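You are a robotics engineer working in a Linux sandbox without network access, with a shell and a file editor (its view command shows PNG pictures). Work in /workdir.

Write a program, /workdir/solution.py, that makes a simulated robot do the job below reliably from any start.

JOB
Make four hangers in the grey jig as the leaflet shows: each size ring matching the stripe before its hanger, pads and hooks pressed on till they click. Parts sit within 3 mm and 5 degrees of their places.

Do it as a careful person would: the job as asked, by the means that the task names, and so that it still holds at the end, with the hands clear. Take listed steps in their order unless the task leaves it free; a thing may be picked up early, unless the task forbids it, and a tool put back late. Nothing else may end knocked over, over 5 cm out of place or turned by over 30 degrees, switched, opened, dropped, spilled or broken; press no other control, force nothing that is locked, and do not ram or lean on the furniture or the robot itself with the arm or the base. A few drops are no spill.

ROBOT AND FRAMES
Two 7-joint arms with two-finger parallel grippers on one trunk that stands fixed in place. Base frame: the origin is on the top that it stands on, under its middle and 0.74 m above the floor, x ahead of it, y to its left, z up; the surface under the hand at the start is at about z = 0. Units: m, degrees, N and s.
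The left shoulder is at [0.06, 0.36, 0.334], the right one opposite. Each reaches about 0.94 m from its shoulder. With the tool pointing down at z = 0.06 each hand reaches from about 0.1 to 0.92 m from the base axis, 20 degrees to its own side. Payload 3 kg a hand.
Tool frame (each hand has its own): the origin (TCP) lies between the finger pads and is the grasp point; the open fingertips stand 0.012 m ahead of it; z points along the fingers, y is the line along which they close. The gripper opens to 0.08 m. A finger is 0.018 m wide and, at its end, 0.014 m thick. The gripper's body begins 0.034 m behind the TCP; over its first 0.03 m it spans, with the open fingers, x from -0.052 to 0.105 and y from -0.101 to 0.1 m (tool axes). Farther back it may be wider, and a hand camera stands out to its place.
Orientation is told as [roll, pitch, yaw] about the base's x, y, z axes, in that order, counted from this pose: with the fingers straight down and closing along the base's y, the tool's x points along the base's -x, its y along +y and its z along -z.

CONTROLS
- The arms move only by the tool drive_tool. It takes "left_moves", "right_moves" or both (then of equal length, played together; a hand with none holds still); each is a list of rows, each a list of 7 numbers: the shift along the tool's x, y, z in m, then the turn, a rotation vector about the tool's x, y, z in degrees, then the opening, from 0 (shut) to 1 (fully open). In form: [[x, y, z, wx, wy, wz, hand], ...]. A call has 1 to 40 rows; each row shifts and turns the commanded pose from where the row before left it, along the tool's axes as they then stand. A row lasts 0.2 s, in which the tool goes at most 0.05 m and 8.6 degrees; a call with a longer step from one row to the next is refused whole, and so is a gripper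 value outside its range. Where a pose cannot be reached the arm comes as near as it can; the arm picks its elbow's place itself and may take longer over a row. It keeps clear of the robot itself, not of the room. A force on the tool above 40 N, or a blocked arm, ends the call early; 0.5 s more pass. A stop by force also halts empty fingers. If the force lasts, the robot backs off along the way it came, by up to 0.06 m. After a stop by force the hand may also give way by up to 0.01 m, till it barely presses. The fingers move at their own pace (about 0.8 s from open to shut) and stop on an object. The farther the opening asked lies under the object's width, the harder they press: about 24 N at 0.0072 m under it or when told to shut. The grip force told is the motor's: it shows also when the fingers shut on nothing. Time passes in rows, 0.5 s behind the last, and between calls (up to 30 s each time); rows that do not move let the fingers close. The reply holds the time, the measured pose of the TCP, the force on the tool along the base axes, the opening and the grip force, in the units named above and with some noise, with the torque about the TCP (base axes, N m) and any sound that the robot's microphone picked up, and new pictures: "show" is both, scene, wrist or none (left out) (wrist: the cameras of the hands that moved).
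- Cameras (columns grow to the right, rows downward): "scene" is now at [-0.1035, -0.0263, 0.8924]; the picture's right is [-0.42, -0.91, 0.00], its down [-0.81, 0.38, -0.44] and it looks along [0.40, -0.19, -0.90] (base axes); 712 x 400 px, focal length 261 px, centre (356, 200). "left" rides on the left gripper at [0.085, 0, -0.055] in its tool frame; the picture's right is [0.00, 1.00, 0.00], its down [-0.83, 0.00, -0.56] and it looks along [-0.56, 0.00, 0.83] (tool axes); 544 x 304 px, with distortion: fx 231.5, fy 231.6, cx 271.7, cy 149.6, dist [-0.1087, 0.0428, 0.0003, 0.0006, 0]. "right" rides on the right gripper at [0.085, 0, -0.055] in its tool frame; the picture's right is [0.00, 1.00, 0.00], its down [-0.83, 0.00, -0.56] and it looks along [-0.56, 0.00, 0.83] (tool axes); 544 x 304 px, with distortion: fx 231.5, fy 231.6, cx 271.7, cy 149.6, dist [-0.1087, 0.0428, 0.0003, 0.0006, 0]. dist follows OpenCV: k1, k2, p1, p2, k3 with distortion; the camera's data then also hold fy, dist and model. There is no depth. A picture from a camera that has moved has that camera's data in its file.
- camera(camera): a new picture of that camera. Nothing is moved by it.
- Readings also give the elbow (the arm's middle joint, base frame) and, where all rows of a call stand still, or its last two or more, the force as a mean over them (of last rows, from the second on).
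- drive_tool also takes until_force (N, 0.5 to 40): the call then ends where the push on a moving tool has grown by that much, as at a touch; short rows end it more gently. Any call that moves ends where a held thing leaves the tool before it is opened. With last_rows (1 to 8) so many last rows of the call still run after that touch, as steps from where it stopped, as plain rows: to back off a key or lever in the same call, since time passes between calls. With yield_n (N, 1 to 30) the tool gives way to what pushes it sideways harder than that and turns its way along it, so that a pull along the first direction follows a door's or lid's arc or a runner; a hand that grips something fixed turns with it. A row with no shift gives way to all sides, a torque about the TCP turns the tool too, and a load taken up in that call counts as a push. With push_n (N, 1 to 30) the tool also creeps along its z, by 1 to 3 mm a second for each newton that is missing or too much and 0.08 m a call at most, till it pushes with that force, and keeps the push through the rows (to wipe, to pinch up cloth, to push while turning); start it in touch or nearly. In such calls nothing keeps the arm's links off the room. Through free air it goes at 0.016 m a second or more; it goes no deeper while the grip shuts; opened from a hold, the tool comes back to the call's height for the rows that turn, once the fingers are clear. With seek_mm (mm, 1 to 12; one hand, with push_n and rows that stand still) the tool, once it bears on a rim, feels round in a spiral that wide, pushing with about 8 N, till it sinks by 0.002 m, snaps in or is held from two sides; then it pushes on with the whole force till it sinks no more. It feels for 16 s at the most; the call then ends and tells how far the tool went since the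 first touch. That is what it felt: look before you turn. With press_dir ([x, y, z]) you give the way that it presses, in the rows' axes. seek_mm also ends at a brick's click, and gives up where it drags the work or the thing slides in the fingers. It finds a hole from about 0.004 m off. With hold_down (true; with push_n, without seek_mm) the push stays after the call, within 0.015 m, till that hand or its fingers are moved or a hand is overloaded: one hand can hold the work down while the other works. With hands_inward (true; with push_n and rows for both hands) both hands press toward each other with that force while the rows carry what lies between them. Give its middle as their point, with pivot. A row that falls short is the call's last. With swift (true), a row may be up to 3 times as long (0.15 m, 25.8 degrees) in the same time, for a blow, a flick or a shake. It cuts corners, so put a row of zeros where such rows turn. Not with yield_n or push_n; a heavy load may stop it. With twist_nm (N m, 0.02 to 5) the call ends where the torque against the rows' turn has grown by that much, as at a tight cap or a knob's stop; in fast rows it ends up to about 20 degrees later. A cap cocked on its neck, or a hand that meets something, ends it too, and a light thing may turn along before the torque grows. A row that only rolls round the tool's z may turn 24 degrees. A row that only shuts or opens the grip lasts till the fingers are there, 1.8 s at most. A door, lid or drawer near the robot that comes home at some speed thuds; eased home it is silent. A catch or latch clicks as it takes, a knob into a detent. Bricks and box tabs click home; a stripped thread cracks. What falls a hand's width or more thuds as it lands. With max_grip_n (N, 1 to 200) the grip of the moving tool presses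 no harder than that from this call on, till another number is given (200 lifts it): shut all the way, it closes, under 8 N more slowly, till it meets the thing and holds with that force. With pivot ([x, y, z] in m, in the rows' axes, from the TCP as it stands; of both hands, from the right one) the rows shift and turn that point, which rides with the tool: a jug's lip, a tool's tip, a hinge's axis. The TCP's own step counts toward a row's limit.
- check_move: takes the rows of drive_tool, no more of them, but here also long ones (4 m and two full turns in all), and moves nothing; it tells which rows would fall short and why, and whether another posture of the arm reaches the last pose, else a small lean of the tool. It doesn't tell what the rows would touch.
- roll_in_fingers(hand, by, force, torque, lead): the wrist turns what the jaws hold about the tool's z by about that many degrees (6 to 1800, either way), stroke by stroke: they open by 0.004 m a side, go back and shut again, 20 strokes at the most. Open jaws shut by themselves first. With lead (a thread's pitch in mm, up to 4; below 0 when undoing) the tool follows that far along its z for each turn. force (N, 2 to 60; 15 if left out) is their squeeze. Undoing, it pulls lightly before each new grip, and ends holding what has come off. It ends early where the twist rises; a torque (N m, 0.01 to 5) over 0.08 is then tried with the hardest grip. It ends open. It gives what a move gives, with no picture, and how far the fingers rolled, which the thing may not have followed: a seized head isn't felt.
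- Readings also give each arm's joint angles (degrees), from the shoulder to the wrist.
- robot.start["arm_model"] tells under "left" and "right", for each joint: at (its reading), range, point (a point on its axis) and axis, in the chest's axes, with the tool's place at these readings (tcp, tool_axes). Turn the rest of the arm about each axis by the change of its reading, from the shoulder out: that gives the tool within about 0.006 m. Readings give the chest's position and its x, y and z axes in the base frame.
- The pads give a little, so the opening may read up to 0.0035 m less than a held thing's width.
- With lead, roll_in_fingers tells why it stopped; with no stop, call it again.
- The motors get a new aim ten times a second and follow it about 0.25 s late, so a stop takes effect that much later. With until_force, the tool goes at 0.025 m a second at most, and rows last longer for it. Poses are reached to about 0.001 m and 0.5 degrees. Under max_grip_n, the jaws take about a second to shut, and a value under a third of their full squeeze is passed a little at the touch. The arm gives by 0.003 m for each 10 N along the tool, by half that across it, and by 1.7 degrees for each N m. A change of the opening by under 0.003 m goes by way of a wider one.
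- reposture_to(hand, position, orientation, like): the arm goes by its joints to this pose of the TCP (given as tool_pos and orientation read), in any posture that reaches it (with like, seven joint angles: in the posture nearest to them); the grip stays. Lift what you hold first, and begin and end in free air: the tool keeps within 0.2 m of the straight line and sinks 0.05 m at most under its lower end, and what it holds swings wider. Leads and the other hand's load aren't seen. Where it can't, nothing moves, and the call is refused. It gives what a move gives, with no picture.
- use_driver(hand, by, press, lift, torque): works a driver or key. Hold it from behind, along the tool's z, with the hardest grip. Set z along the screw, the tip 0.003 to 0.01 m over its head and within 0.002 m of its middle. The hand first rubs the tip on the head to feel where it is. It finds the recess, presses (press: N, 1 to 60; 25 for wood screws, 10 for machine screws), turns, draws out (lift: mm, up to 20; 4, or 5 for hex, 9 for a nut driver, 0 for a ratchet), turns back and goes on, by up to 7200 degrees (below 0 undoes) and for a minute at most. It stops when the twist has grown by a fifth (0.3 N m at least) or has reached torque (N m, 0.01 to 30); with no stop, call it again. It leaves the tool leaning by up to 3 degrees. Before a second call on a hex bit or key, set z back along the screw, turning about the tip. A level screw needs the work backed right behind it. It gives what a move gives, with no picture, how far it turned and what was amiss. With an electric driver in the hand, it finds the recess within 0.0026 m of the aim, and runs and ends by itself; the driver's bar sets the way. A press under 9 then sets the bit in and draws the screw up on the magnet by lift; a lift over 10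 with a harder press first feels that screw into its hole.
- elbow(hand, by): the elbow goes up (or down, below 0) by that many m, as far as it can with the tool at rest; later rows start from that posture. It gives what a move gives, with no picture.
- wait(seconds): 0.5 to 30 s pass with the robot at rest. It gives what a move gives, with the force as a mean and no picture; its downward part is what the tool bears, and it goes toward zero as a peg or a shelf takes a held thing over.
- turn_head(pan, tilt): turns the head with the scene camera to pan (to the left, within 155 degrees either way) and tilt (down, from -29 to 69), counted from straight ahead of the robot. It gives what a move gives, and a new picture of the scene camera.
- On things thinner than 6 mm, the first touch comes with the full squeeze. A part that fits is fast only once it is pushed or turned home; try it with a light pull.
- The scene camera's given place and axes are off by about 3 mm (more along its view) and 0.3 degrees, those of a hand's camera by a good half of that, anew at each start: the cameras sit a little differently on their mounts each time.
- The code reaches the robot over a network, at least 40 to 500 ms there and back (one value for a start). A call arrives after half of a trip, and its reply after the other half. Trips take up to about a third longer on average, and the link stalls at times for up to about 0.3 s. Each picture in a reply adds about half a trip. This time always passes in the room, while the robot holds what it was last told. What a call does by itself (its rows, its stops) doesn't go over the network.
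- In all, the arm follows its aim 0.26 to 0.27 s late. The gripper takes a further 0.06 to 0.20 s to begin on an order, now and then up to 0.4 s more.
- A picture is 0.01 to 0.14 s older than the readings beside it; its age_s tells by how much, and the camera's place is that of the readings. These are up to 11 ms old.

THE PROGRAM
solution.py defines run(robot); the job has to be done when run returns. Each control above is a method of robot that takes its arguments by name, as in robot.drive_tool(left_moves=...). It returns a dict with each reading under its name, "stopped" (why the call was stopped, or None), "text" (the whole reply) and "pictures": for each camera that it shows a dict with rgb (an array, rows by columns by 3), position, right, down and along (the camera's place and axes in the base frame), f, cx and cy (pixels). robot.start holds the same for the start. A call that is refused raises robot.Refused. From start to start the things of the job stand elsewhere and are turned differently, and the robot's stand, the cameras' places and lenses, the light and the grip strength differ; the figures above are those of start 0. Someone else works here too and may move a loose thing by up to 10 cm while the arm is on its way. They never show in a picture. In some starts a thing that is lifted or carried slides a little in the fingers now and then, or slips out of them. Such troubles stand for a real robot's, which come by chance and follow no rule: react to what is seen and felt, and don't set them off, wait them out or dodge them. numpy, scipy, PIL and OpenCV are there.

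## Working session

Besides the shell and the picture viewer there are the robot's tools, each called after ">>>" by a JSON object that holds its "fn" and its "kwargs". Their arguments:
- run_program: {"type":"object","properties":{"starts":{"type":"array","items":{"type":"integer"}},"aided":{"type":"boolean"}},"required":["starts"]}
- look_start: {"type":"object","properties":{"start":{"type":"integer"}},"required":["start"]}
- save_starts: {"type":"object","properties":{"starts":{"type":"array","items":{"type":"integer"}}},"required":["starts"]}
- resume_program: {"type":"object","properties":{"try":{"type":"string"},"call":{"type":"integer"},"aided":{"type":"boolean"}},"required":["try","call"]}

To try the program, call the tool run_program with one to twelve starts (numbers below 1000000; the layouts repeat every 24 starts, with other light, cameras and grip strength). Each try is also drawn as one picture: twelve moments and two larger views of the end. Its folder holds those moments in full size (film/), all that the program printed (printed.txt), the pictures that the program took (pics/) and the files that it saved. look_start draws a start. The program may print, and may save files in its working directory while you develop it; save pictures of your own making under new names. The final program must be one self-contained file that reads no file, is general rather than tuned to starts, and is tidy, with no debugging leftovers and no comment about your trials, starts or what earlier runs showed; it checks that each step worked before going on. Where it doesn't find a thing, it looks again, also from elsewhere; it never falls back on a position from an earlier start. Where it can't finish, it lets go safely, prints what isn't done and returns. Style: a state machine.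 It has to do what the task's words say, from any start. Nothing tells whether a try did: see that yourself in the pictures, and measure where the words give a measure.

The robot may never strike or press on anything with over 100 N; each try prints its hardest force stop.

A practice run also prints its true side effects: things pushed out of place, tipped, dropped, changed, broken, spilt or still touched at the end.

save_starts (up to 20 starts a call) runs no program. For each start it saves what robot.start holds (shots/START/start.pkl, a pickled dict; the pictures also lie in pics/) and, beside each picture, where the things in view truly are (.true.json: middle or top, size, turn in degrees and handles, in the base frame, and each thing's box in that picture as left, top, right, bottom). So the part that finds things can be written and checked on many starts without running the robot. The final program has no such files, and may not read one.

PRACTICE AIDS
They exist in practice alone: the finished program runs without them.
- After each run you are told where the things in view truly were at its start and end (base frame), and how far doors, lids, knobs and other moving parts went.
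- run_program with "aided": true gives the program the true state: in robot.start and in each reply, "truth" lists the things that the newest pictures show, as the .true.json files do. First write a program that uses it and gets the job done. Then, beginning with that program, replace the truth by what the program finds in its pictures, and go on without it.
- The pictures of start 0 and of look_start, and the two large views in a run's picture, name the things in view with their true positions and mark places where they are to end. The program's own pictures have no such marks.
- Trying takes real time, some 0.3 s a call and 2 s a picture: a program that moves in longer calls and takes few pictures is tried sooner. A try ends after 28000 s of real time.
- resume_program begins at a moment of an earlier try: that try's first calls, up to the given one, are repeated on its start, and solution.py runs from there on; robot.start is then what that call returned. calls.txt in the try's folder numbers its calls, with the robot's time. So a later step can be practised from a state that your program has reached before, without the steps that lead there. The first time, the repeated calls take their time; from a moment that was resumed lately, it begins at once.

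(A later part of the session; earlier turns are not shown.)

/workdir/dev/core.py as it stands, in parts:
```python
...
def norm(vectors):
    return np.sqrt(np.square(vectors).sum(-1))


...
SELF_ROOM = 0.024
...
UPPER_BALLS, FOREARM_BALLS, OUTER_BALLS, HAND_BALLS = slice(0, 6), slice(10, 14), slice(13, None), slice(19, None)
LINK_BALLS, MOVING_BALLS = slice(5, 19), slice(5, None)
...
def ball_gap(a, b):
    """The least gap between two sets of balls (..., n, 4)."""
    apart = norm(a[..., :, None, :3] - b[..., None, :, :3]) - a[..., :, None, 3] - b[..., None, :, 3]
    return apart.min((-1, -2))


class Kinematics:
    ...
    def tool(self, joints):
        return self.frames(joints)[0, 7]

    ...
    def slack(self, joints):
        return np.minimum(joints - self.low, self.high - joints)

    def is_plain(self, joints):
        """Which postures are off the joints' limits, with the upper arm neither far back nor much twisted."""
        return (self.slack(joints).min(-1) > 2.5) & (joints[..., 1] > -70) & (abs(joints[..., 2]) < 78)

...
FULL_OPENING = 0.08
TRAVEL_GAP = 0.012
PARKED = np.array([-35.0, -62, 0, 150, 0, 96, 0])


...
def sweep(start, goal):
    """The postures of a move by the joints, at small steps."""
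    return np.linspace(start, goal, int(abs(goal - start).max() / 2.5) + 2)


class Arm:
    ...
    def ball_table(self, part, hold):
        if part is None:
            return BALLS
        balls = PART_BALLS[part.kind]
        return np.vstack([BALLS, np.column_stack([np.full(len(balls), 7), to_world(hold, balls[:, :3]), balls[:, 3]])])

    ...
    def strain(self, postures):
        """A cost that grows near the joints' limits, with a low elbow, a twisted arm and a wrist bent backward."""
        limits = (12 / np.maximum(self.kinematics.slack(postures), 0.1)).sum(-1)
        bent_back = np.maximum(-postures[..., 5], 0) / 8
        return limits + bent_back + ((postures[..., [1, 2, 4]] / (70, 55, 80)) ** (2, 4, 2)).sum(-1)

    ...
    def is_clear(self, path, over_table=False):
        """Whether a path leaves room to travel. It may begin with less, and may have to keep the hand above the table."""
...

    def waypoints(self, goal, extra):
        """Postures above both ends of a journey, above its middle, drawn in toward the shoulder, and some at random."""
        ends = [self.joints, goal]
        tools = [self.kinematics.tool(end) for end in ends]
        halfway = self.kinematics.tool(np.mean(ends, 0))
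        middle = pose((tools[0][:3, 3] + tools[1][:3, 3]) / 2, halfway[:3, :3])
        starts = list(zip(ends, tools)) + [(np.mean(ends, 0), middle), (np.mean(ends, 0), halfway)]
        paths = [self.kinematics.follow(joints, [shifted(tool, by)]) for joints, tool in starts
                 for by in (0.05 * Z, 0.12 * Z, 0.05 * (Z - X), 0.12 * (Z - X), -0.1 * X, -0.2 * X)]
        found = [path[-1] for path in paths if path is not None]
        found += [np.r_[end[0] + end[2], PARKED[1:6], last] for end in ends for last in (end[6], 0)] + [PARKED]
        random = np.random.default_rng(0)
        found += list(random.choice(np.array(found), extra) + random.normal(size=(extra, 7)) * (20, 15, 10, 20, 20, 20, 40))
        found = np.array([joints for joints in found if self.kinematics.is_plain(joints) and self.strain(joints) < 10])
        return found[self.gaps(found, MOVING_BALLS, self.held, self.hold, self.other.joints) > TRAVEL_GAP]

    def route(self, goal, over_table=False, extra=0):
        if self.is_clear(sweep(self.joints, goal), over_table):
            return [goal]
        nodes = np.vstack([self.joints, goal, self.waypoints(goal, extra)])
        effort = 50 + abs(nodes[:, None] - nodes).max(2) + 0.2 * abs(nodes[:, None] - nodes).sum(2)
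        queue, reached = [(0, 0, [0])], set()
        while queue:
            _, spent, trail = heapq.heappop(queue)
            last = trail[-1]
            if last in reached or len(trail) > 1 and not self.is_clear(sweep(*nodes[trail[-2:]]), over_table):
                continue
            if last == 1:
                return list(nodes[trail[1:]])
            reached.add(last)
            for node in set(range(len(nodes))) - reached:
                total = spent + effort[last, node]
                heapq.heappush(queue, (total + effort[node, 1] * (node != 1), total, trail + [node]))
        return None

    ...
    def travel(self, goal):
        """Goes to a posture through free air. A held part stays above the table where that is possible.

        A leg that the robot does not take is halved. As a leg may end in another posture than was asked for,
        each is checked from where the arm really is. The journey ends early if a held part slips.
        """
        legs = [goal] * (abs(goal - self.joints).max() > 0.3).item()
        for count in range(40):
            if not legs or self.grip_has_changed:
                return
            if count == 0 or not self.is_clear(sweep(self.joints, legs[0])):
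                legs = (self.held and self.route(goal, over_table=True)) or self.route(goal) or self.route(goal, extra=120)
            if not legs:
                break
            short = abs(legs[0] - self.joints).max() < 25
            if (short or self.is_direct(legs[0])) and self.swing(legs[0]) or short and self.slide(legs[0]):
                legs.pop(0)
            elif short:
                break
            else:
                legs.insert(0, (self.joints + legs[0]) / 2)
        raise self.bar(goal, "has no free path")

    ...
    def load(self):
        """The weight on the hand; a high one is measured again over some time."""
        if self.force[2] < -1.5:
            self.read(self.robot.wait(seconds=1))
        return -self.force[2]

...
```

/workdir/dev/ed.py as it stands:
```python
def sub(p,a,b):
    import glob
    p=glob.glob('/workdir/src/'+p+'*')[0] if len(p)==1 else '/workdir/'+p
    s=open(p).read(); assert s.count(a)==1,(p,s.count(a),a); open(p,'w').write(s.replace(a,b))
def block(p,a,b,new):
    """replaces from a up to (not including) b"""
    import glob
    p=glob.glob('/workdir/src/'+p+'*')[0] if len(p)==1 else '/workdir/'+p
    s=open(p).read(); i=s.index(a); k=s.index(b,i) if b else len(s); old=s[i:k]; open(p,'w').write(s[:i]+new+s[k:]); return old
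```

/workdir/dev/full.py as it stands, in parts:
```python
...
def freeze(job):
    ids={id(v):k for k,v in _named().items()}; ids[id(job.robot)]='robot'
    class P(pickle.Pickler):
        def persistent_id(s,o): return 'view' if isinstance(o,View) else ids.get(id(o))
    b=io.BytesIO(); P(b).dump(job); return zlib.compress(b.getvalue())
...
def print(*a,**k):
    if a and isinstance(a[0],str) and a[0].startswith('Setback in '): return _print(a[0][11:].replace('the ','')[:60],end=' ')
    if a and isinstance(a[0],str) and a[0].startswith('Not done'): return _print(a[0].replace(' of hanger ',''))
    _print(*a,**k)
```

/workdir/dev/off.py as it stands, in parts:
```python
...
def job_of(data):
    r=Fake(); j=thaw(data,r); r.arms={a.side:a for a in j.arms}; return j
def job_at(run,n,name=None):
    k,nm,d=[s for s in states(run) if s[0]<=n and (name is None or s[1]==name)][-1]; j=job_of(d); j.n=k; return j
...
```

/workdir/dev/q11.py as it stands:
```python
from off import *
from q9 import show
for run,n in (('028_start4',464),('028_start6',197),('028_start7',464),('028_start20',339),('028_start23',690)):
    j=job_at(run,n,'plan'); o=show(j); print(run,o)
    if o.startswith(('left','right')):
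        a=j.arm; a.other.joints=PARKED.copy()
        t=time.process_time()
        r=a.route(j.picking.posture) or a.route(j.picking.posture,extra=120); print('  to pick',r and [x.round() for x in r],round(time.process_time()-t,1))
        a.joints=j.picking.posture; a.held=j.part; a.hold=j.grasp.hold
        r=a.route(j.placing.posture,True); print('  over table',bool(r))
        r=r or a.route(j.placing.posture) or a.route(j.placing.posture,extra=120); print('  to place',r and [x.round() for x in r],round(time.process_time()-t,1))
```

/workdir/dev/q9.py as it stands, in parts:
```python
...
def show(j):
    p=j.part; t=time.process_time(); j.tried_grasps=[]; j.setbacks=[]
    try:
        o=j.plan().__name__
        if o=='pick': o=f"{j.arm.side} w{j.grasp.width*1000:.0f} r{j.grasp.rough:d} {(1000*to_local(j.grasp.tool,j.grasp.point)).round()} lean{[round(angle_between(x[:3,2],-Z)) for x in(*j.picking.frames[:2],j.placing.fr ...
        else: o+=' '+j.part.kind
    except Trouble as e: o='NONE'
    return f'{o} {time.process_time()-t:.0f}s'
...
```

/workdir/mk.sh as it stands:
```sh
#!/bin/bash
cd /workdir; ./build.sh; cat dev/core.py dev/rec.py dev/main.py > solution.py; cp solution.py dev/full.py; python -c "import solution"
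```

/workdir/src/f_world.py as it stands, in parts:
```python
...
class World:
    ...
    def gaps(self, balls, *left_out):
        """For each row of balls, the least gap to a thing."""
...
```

```bash
cd /workdir/dev; export OMP_NUM_THREADS=1 OPENBLAS_NUM_THREADS=1; cat > q12.py <<'E'
from off import *
from q9 import show
def parts(a,path):
    balls=a.kinematics.balls(path,a.ball_table(a.held,a.hold)); other=a.other.kinematics.balls(a.other.joints)
    return np.array([a.world.gaps(balls[:,MOVING_BALLS],a.held), ball_gap(balls, other) - 2 * SELF_ROOM,ball_gap(balls[:, UPPER_BALLS], balls[:, OUTER_BALLS]) - 1.5 * SELF_ROOM,ball_gap(balls[:, FOREARM_BALLS], balls[:, HAND_BALLS]) + TRAVEL_GAP]).T*1000
if __name__=='__main__':
    j=job_at('028_start4',464,'plan'); o=show(j); a=j.arm; a.other.joints=PARKED.copy(); g=j.picking.posture
    print(a.joints,g,a.kinematics.tool(g),j.part.middle,a.kinematics.shoulder,a.kinematics.low,a.kinematics.high)
    print(parts(a,sweep(g,a.joints))[::3].round())
    pickle.dump(freeze(j),open('/tmp/j4.pkl','wb'))
    for f in j.picking.frames: print(f[:3,3],f[:3,2])
E
python q12.py; cat ../src/f_world.py
```

```text
[-30.6   5.2  -1.6 153.9  -2.   76.1  -0.8] [   7.28    25.35   -38.229  156.357 -155.989  -23.534  -42.489] [[ 0.925 -0.206 -0.319  0.189]
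 [-0.195 -0.979  0.067 -0.439]
 [-0.326  0.    -0.946  0.052]
 [ 0.     0.     0.     1.   ]] [ 0.157 -0.432  0.008] [ 0.06  -0.36   0.334] [-164.  -99. -164.    6. -164.  -33. -209.] [164.  99. 164. 174. 164. 179. 119.]
[[ 19. 376.  56.  98.]
 [ 13. 377.  64. 101.]
 [  1. 377.  65. 104.]
 [ -7. 378.  59. 106.]
 [-16. 379.  55. 109.]
 [-26. 379.  52. 111.]
 [-21. 380.  52. 114.]
 [-10. 381.  53. 116.]
 [-10. 382.  57. 118.]
 [ -8. 383.  62. 120.]
 [-11. 384.  70. 122.]
 [-16. 385.  79. 124.]
 [-19. 386.  88. 126.]
 [-15. 388.  95. 128.]
 [-14. 389. 104. 129.]
 [-17. 390. 112. 131.]
 [ -8. 392. 119. 132.]
 [ -4. 393. 127. 133.]
 [  4. 395. 136. 134.]
 [  7. 396. 129. 135.]
 [ 13. 398. 120. 135.]]
[ 0.169 -0.435  0.017] [-0.504  0.106 -0.857]
[ 0.186 -0.438  0.047] [-0.319  0.067 -0.946]
[ 0.189 -0.439  0.052] [-0.319  0.067 -0.946]
# ------------------------------------------------------------------------------------------ the model of the room

KIT = {("body", ""): 4, ("pad", ""): 8, ("hook", ""): 4, **{("ring", colour): 1 for colour in HUES}}


class World:
    """All that the robot has to keep clear of."""

    def __init__(self, shoulders):
        self.mounts = [Thing("post", POST, pose(), 0.003)]
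        self.mounts += [Thing("column", COLUMN, pose((x, y, 0))) for x, y, _ in shoulders]
        self.keep_outs = [Thing("keep-out", KEEP_OUT, pose((x, y, 0)), 0) for x, y, _ in shoulders]
        self.table = Thing("table", TABLE, pose(), 0.001)
        self.jig = None
        self.room, self.boards, self.parts = [], [], []

    def set_jig(self, frame):
        self.jig = Thing("jig", JIG, frame, 0.001)
        self.room = [Thing("leaflet", LEAFLET, frame, 0.008), Thing("boxes", BOXES, frame, 0.0015),
                     Thing("clothes", CLOTHES, frame, 0.003)]
        self.room += [Thing("wall", shape, frame, 0.01) for shape in (WALLS, SHELF, RAIL)]

    @property
    def supports(self):
        return [self.table] + self.boards + ([self.jig] if self.jig else [])

    def missing(self, name):
        """How many such parts of the kit have not been found."""
        return KIT[name] - sum(part.name == name for part in self.parts)

    def without(self, *parts):
        world = copy.copy(self)
        world.parts = [part for part in self.parts if part not in parts]
        return world

    def things(self, *left_out):
        return [thing for thing in self.mounts + self.supports + self.room + self.parts if thing not in left_out]

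    def near(self, point, reach, *left_out):
        distances = {thing: thing.distance(point) for thing in self.things(*left_out)}
        return sorted((thing for thing in distances if distances[thing] < reach), key=distances.get)

    def screens(self, point, *left_out):
        """The things that may hide a place from a camera."""
        return [thing for thing in self.near(point, 0.16, *left_out)
                if thing.kind not in ("table", "wall", "clothes", "leaflet")]

    def gaps(self, balls, *left_out):
        """For each row of balls, the least gap to a thing."""
        flat = balls.reshape(-1, 4)
        gaps = np.full(len(flat), 0.05)
        for thing in self.things(*left_out):
            local = to_local(thing.frame, flat[:, :3])
            radii = flat[:, 3] + SELF_ROOM * (thing.kind == "column")
            close = (abs(local - thing.shape.middle) - thing.shape.half).max(1) - radii < gaps
            if close.any():
                gaps[close] = np.minimum(gaps[close], thing.shape.distance(local[close]) - radii[close])
        return gaps.reshape(balls.shape[:-1]).min(-1)

    def overhang(self, points, far_side=True):
        """How far points lie outside the free part of the table top; negative within it."""
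        flat = to_local(self.jig.frame, points)[..., :2]
        return np.maximum(TABLE_SPAN[0] - flat, flat - TABLE_SPAN[1] - (not far_side, 0)).max(-1)

    def floor(self, points):
        """The heights of the supports under points."""
        above, below = 100 * Z, points * (1, 1, 0)
        return 100 * (1 - np.min([thing.shape.entry(to_local(thing.frame, above), to_local(thing.frame, below))[0]
                                  for thing in self.supports], axis=0))

    def has_room_for(self, part):
        """Whether a part that is set down so is wholly on one level of the table and apart from other things."""
        points = to_world(part.frame, part.shape.points[::5])
        return (self.overhang(points).max() < -0.02 and np.ptp(self.floor(points)) < MM
                and all(part.gap(thing) > 0.008 for thing in self.near(part.middle, 0.16, *self.supports)))

    def free_spots(self, part):
        """Level places with the most room round them, not far from a part."""
        xs, ys = (np.arange(low + 0.07, high - 0.07, 0.02) for low, high in TABLE_SPAN.T)
        spots = to_world(self.jig.frame, [(x, y, 0) for x in xs for y in ys])
        spots[:, 2] = self.floor(spots)
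        level = spots[:, 2] < 0.01
        for offset in lathe([(14, 0), (28, 0), (min(part.shape.radius / MM + 12, 50), 0)], 10):
            level &= abs(self.floor(spots + offset) - spots[:, 2]) < MM
        spots = spots[level]
        rooms = [thing.distance(spots + 0.015 * Z) / (0.13 if thing.top[2] > 0.035 else 0.06)
                 for thing in self.things(part, *self.supports)]
        rooms += [mount.distance(spots + 0.1 * Z) / 0.25 for mount in self.mounts if mount.kind == "column"]
        costs = norm(spots - part.middle) - np.minimum(np.min(rooms, axis=0), 1)
        chosen = []
        count, apart = (30, 0.05) if part.kind == "body" else (3, 0.15)
        for spot in spots[np.argsort(costs)]:
            if len(chosen) < count and all(norm(spot - other) > apart for other in chosen):
                chosen.append(spot)
        return chosen
```

```bash
cd /workdir/dev; export OMP_NUM_THREADS=1 OPENBLAS_NUM_THREADS=1; cat > q13.py <<'E'
from off import *
from q12 import parts
j=job_of(pickle.load(open('/tmp/j4.pkl','rb'))); a=j.arm; g=j.picking.posture
def explore(self,goal,seed=0):
    random=np.random.default_rng(seed)
    trees=[[[self.joints]],[[goal]]]
    for count in range(600):
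        grown,other=trees[count%2],trees[1-count%2]
        trail=grown[random.integers(len(grown))]
        near=min(other,key=lambda t:norm(t[-1]-trail[-1]))
        step=trail[-1]+random.random()**2*(near[-1]-trail[-1])+random.normal(size=7)*random.uniform(4,20)
        if self.kinematics.is_plain(step) and self.gaps(step,MOVING_BALLS,self.held,self.hold,self.other.joints)[0]>TRAVEL_GAP and self.is_clear(sweep(trail[-1],step)):
            grown.append(trail+[step])
            near=min(other,key=lambda t:norm(t[-1]-step))
            if self.is_clear(sweep(near[-1],step)):
                r=near+grown[-1][::-1]
                return count,r[::1 if count%2 else -1][1:]
    return None
for s in range(6):
    t=time.process_time(); r=explore(a,g,s); print(round(time.process_time()-t,1),r and (r[0],[x.round() for x in r[1]]))
E
python q13.py
```

```text
0.2 (56, [array([ -6.,   4.,  22., 141.,  -9.,  85.,  -3.]), array([ -2.,  -2.,   3., 128., -17.,  81.,  13.]), array([  21.,   -6.,  -27.,  161., -120.,  -19.,  -27.]), array([  18.,    6.,  -26.,  159., -115.,  -14.,  -26.]), array([  25.,    7.,  -20.,  164., -157.,  -18.,  -65.]), array([   0.,   23.,  -26.,  157., -151.,  -27.,  -42.]), array([   7.,   25.,  -38.,  156., -156.,  -24.,  -42.])])
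0.1 (33, [array([-30.,  -1.,  -2., 152.,  -2.,  71.,  -3.]), array([-17., -12., -21., 154.,  -7.,  72., -29.]), array([ -0., -14., -42., 155., -87.,  -7., -63.]), array([  16.,    3.,  -51.,  163., -143.,  -28.,  -79.]), array([   7.,   25.,  -38.,  156., -156.,  -24.,  -42.])])
0.2 (77, [array([-22.,  -3., -10., 155., -10.,  85.,   4.]), array([-12.,  10., -29., 150., -79.,  31., -25.]), array([  -0.,    1.,  -34.,  150., -155.,  -26.,  -31.]), array([   7.,   25.,  -38.,  156., -156.,  -24.,  -42.])])
0.2 (62, [array([-40.,   3., -30., 152., -22.,  88.,  15.]), array([-44.,  11., -34., 149., -29.,  89.,  15.]), array([-24.,  -9., -16., 149., -48.,  52., -15.]), array([ -3., -27.,   5., 141., -77.,  -2., -48.]), array([  12.,   11.,  -38.,  153., -145.,  -30.,  -53.]), array([   5.,   18.,  -43.,  160., -143.,  -13.,  -31.]), array([   7.,   25.,  -38.,  156., -156.,  -24.,  -42.])])
0.1 (61, [array([-40.,  -2., -11., 159.,  -8.,  91., -24.]), array([-13.,  -5., -22., 136., -74.,  46., -30.]), array([ -3.,  -5., -26., 155., -72.,  32., -23.]), array([ 12.,  -7., -31., 158., -93.,  35., -27.]), array([  13.,  -22.,  -15.,  151., -121.,   15.,  -21.]), array([  12.,  -20.,  -28.,  157., -147.,   13.,  -12.]), array([ -13.,   -5.,  -16.,  163., -155.,  -11.,  -12.]), array([   7.,   25.,  -38.,  156., -156.,  -24.,  -42.])])
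0.2 (61, [array([-11.,   2., -28., 148., -18.,  78., -16.]), array([ -9.,  -3., -19., 156., -47.,  58., -25.]), array([-25.,   3.,   7., 130., -86.,  21.,  10.]), array([ -16.,  -28.,  -26.,  156., -152.,  -20.,  -78.]), array([   7.,   25.,  -38.,  156., -156.,  -24.,  -42.])])
```

```bash
cd /workdir; export OMP_NUM_THREADS=1 OPENBLAS_NUM_THREADS=1; for x in "2 349" "2 470" "21 310" "23 405" "19 171"; do set -- $x; echo "== $x"; awk -v a=$(($2-4)) -v b=$2 '/^[0-9]/{n=$1} n>=a&&n<=b' runs/028_start$1/log.txt | cut -c1-210 | tail -9; done; cat dev/ed.py
```

```text
== 2 349
345 repos l  631.2 [0.3307, -0.188, 0.1814] [-9.0, 10.8, -109.4] [0.4, 0.0, 0.5] 0.0561   off1 [26, 38, 46, 98, -28, 71, -27]
346 reposture_to REFUSED it found no way there; nothing moved left [37, 69, 60, 74, -48, 64, -65]
347 repos l  632.5 [0.2754, -0.2887, 0.1513] [-7.7, -1.9, -136.7] [-0.1, 0.0, -0.2] 0.0561   off0 [32, 53, 52, 86, -38, 67, -46]
348 reposture_to REFUSED it found no way there; nothing moved left [37, 69, 60, 74, -48, 64, -65]
349 check l        {'left hand would fall short': 'row 4 (row 4: the arm would meet the other arm; short by 0.013 m and 3.0 degrees; no clear posture reaches the last pose from here; it does with the tool turne
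# TROUBLE pick the left arm has no free path hook[ 0.19  -0.373  0.019] yaw91 tilt70 c0.56 TRUE d[ 1.2 -0.6 -0.4] yaw91 tilt70
# recover > inspect cpu0.0 hook[ 0.19  -0.373  0.019] yaw91 tilt70 c0.56  
== 2 470
467 repos r  864.8 [0.3019, -0.3787, 0.129] [0.2, 55.1, 0.1] [0.9, 0.2, -1.1] 0.0365   off1 [-22, 9, 19, 147, -4, 80, 1]
468 camer r        {'taken': ''} 
469 repos r  870.9 [0.2909, -0.4209, 0.1289] [-0.2, 55.0, -30.0] [0.2, -0.2, -0.2] 0.0365   off2 [-30, 8, 10, 148, 7, 79, 5]
470 camer r        {'taken': ''} 
# inspect > plan cpu9.0 pad[ 0.217 -0.378  0.015] yaw171 tilt22 c0.45 TRUE d[-0.7 -0.6  0.5] yaw171 tilt21 
# plan > pick cpu17.1 pad[ 0.217 -0.378  0.015] yaw171 tilt22 c0.45  right w39 open55 roughTrue lean[12, 33] -> STAGE [0.26  0.109 0.011]
# TROUBLE pick the right arm has no free path pad[ 0.217 -0.378  0.015] yaw171 tilt22 c0.45 TRUE d[-0.7 -0.6  0.5] yaw171 tilt21
# recover > choose cpu0.0 pad[ 0.217 -0.378  0.015] yaw171 tilt22 c0.45  
# choose > inspect cpu0.0 pad[ 0.217 -0.378  0.015] yaw171 tilt22 c0.45  
== 21 310
306 reposture_to REFUSED it found no way there; nothing moved left [41, 60, 48, 79, -33, 61, -90]
307 repos l  516.5 [0.415, -0.118, 0.2536] [-7.9, 9.4, -136.6] [-0.8, 0.1, 0.0] 0.0365   off1 [22, 22, 38, 105, -22, 70, -67]
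308 reposture_to REFUSED it found no way there; nothing moved left [41, 60, 48, 79, -33, 61, -90]
309 repos l  518.1 [0.3324, -0.2479, 0.187] [-6.2, -1.6, -160.4] [-0.3, 1.1, -0.4] 0.0365   off2 [33, 40, 41, 92, -26, 65, -80]
310 reposture_to REFUSED it found no way there; nothing moved left [41, 60, 48, 79, -33, 61, -90]
# TROUBLE pick the left arm has no free path pad[ 0.19  -0.341  0.008] yaw-130 tilt0 c0.65 TRUE d[0.9 0.8 0.5] yaw-131 tilt0
# recover > inspect cpu0.0 pad[ 0.19  -0.341  0.008] yaw-130 tilt0 c0.65  
== 23 405
401 repos r  762.5 [-0.0675, -0.1716, 0.6904] [-13.2, -41.7, 93.6] [0.4, -0.7, -0.6] 0.0359   off27 [131, -60, 11, 123, -29, 94, 41]
402 repos r  765.4 [-0.5946, -0.211, 0.588] [11.1, -27.7, 168.7] [1.2, -1.2, 0.9] 0.0359   off4 [139, 7, 27, 82, 10, 65, -8]
403 repos r  768.0 [-0.3937, 0.0994, 0.2406] [-6.4, 9.7, 171.8] [0.2, 0.4, -0.1] 0.0359   off4 [145, 24, -9, 98, -8, 62, -32]
404 repos r  770.0 [0.0084, 0.195, 0.1573] [0.2, 54.7, -179.9] [0.3, 0.9, 0.4] 0.0359   off6 [152, 38, -47, 114, -28, 61, -53]
405 camer r        {'taken': ''} 
# inspect > plan cpu2.9 redring[0.108 0.195 0.006] yaw-151 tilt0 c0.70 TRUE d[ 0.6 -0.3 -0. ] yaw-147 tilt0 
# plan > pick cpu2.3 redring[0.108 0.195 0.006] yaw-151 tilt0 c0.70  right w22 open38 roughFalse lean[24, 24] -> ring of hanger 3 [ 0.306 -0.06   0.074]
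# TROUBLE pick the right arm has no free path redring[0.108 0.195 0.006] yaw-151 tilt0 c0.70 TRUE d[ 0.6 -0.3 -0. ] yaw-147 tilt0
# recover > inspect cpu0.0 redring[0.108 0.195 0.006] yaw-151 tilt0 c0.70  
== 19 171
167 repos l  306.0 [0.1774, -0.1637, 0.1116] [-0.1, 16.8, 120.2] [-0.1, 1.1, 0.3] 0.0364   off3 [69, 18, 4, 138, -35, 9, -133]
168 camer l        {'taken': ''} 
# inspect > plan cpu3.1 pad[ 0.182 -0.171  0.008] yaw101 tilt0 c0.65 TRUE d[-0.2  0.5  0.5] yaw-79 tilt0 
# plan > pick cpu6.6 pad[ 0.182 -0.171  0.008] yaw101 tilt0 c0.65  right w40 open56 roughFalse lean[0, 0] -> STAGE [0.3   0.11  0.008]
169 repos l  318.2 [0.3635, 0.2486, 0.4508] [9.7, 12.6, -94.4] [0.4, -0.4, -0.9] 0.0364   off0 [21, -47, 6, 144, -11, 78, -68]
170 repos l  319.5 [0.2065, 0.1588, 0.3948] [10.2, 12.6, -94.6] [0.1, -0.3, 0.4] 0.0364   off1 [38, -60, 20, 155, 2, 85, -48]
171 repos l  322.4 [0.2355, 0.4832, 0.4383] [-0.2, 3.9, 35.0] [-0.1, 1.2, 0.0] 0.0364   off0 [-35, -62, 0, 150, 0, 96, 0]
# TROUBLE pick the right arm has no free path pad[ 0.182 -0.171  0.008] yaw101 tilt0 c0.65 TRUE d[-0.2  0.5  0.5] yaw-79 tilt0
# recover > inspect cpu0.0 pad[ 0.182 -0.171  0.008] yaw101 tilt0 c0.65  
def sub(p,a,b):
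    import glob
    p=glob.glob('/workdir/src/'+p+'*')[0] if len(p)==1 else '/workdir/'+p
    s=open(p).read(); assert s.count(a)==1,(p,s.count(a),a); open(p,'w').write(s.replace(a,b))
def block(p,a,b,new):
    """replaces from a up to (not including) b"""
    import glob
    p=glob.glob('/workdir/src/'+p+'*')[0] if len(p)==1 else '/workdir/'+p
    s=open(p).read(); i=s.index(a); k=s.index(b,i) if b else len(s); old=s[i:k]; open(p,'w').write(s[:i]+new+s[k:]); return old
```

```bash
cd /workdir; sed -n 1,200p src/c_shapes.py | grep -n -i -A3 "WALLS\|POST\|COLUMN\|KEEP_OUT\|TABLE\|SELF_ROOM" | head -50; export OMP_NUM_THREADS=1; for r in runs/02[678]_*; do awk '/ repos /{gsub(/[\[\],]/,""); if ($5<0.0) c++; if ($5<m) m=$5} END{print FILENAME, c+0, m}' $r/log.txt; done
```

```text
38:# The jig's frame lies on the table under its middle; x runs from each stripe to its slot.
39-SLOT_X = (np.arange(4) - 1.5) * 0.056
40-STRIPE_X = SLOT_X - 0.016
41-STRIPE_Z = 0.0124
--
58:# The table top and the room round it, in the jig's frame.
59:TABLE_SPAN = np.array([(-0.385, -0.6), (0.16, 0.6)])
60:TABLE = Shape([box((-900, 900), (-1300, 1300), (-200, 0))], 500)
61-CLUTTER = Shape([box((-385, 165), (-600, 600), (0, 90))], 500)
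62-LEAFLET = Shape([slab([(158, 0), (307, 262), (370, 262), (370, 0)], 235)], 10)
63-BOXES = Shape([box((160, 365), (237 * side, 602 * side), (0, 60)) for side in (-1, 1)], 8)
--
66:WALLS = Shape([box((360, 600), (-1300, 1300), (0, 1500)), box((-900, 600), (-1300, -1150), (0, 1500))], 500)
67-SHELF = Shape([slab([(115, 715), (370, 585), (370, 1300), (115, 1300)], 1300)], 500)
68-RAIL = Shape([box((30, 125), (615, 1300), (0, 850))], 500)
69-
70:# The robot's fixed parts: the head's post, and an arm's column. Round its arms it insists on extra room.
71:POST = Shape([lathe([(52, 0), (52, 48), (40, 72)], 12), box((-110, 82), (-26, 26), (68, 116))]
72-             + wire([(-20, 100), (-150, 950)], 32), 8)
73:COLUMN = Shape([np.vstack([lathe([(74, 0), (74, 25), (60, 140)], 12), box((-155, -30), (-90, 90), (0, 25))]),
74-                lathe([(58, 140), (58, 333)], 12)], 10)
75:KEEP_OUT = Shape([lathe([(106, 45), (106, 333)], 32)], 40)
76:SELF_ROOM = 0.024
77-
78-FINGERTIP = box((-9, 9), (0,), (12,))
79-PALM = [np.vstack([box((-15, 15), (-98, 98), (-34,)), box((-22, 22), (-104, 104), (-48, -125))]),
--
103:CAMERA_MOUNT = pose((0.0851, 0, -0.0556), np.column_stack([Y, turn(Y, -34.2) @ -X, turn(Y, -34.2) @ Z]))
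104-
105-
runs/026_start0/log.txt 0 
runs/026_start2/log.txt 0 
runs/026_start20/log.txt 0 
runs/026_start21/log.txt 0 
runs/026_start4/log.txt 0 
runs/026_start5/log.txt 0 
runs/026_start6/log.txt 0 
runs/026_start7/log.txt 0 
runs/027_start0/log.txt 0 
runs/027_start5/log.txt 0 
runs/028_start19/log.txt 0 
runs/028_start2/log.txt 0 
runs/028_start20/log.txt 0 
runs/028_start21/log.txt 0 
runs/028_start23/log.txt 5 -0.5946
runs/028_start4/log.txt 0 
runs/028_start6/log.txt 0 
runs/028_start7/log.txt 0 
```

```bash
cd /workdir/dev; export OMP_NUM_THREADS=1 OPENBLAS_NUM_THREADS=1; python - <<'E'
from ed import *
sub('m','''TRAVEL_GAP = 0.012
''','''TRAVEL_GAP = 0.012
HINDMOST = -0.15
''')
sub('m','''ball_gap(balls[:, FOREARM_BALLS], balls[:, HAND_BALLS]) + TRAVEL_GAP])''','''ball_gap(balls[:, FOREARM_BALLS], balls[:, HAND_BALLS]) + TRAVEL_GAP,
                                  balls[:, HAND_BALLS, 0].min(1) - HINDMOST])''')
sub('d','''        """Which postures are off the joints' limits, with the upper arm neither far back nor much twisted."""
        return (self.slack(joints).min(-1) > 2.5) & (joints[..., 1] > -70) & (abs(joints[..., 2]) < 78)''','''        """Which postures are off the joints' limits, with the upper arm not far round, far back or much twisted."""
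        return ((self.slack(joints).min(-1) > 2.5) & (joints[..., 0] < 130) & (joints[..., 1] > -70)
                & (abs(joints[..., 2]) < 78))''')
block('m','    def waypoints(self, goal, extra):','        ends = [self.joints, goal]','''    def is_roomy(self, posture):
        return (self.kinematics.is_plain(posture)
                and self.gaps(posture, MOVING_BALLS, self.held, self.hold, self.other.joints)[0] > TRAVEL_GAP + 0.002)

    def waypoints(self, goal):
        """Postures above both ends of a journey, above its middle, and drawn in toward the shoulder."""
''')
block('m','        random = np.random.default_rng(0)\n','        effort = 50 +','''        return [joints for joints in found if self.strain(joints) < 10 and self.is_roomy(joints)]

    def detour(self, goal):
        """Postures along a winding way, found by growing random trails from both ends of a journey till two meet."""
        random = np.random.default_rng(0)
        trails, others = [[self.joints]], [[goal]]
        for _ in range(1200):
            trails, others = others, trails
            trail = trails[random.integers(len(trails))]
            nearest = min(others, key=lambda other: norm(other[-1] - trail[-1]))
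            step = trail[-1] + random.random() ** 2 * (nearest[-1] - trail[-1]) + random.normal(0, random.uniform(4, 20), 7)
            if self.is_roomy(step) and self.is_clear(sweep(trail[-1], step)):
                trails.append(trail + [step])
                if self.is_clear(sweep(nearest[-1], step)):
                    return trails[-1][1:] + nearest[1:]
        return []

    def route(self, goal, over_table=False, winding=False):
        """The shortest list of postures that leads to a goal through free air, or None."""
        if self.is_clear(sweep(self.joints, goal), over_table):
            return [goal]
        nodes = np.array([self.joints, goal] + self.waypoints(goal) + (self.detour(goal) if winding else []))
''')
sub('m','self.route(goal, extra=120)','self.route(goal, winding=True)')
sub('dev/q11.py','r=a.route(j.picking.posture) or a.route(j.picking.posture,extra=120)','r=a.route(j.picking.posture) or a.route(j.picking.posture,winding=True)')
sub('dev/q11.py','extra=120','winding=True')
sub('dev/q11.py',"('028_start6',197),","('028_start2',470),('028_start19',168),")
sub('dev/q11.py',"('028_start20',339),","")
E
cd ..; ./mk.sh; cd dev; python q11.py
```

```text
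028_start4 right w45 r1 [-7.  0. 11.] lean[31, 19, 31] [   7.   25.  -38.  156. -156.  -24.  -42.] ('STAGE', array([ 0.26, -0.69, -0.  ]), 0) 8s
  to pick [array([-11., -13., -19., 163., -59.,  42., -47.]), array([ -12.,    3.,  -35.,  160., -137.,  -21.,  -32.]), array([   7.,   25.,  -38.,  156., -156.,  -24.,  -42.])] 0.4
  over table False
  to place [array([ -13.,   -5.,  -45.,  164., -143.,  -26.,  -54.]), array([ -75.,   15.,   23.,  138.,  -25.,   59., -192.])] 1.1
028_start2 inspect hook 12s
028_start19 left w41 r1 [-2.  0.  5.] lean[24, 24, 25] [ 93.  20. -18. 136. -56.  10. -87.] ('STAGE', array([0.3  , 0.11 , 0.008]), 1) 8s
  to pick [array([ 93.,  20., -18., 136., -56.,  10., -87.])] 0.0
  over table True
  to place [array([ 65.,  -3.,  -1., 156., -57.,  18., -82.]), array([ 34.,  -1.,   8., 163., -92.,  16., -49.])] 0.1
028_start7 left w22 r1 [-8.  0. 14.] lean[31, 19, 31] [-42.  23.  29. 156. 156. -24.  29.] ('STAGE', array([ 0.199,  0.65 , -0.   ]), 0) 6s
  to pick [array([-29., -12.,   6., 167.,  49.,  35.,  46.]), array([-42.,  23.,  29., 156., 156., -24.,  29.])] 0.1
  over table False
  to place [array([-83.,  10.,  31., 152., 157.,  -5.,  21.]), array([ -85.,   14.,   17.,  144.,   20.,   39., -135.]), array([ -93.,    8.,   24.,  147.,    6.,   55., -169.])] 0.8
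028_start23 right w71 r1 [3. 0. 7.] lean[24, 24, 33] [ 56.  12. -40. 148. 118.   0. -99.] ('STAGE', array([ 0.265, -0.57 ,  0.011]), 96) 5s
  to pick [array([ 56.,  12., -40., 148., 118.,   0., -99.])] 0.0
  over table True
  to place [array([   7.,   -5.,  -30.,  166.,   71.,   22., -137.]), array([ -36.,    4.,  -14.,  153.,   27.,   53., -163.])] 0.1
```

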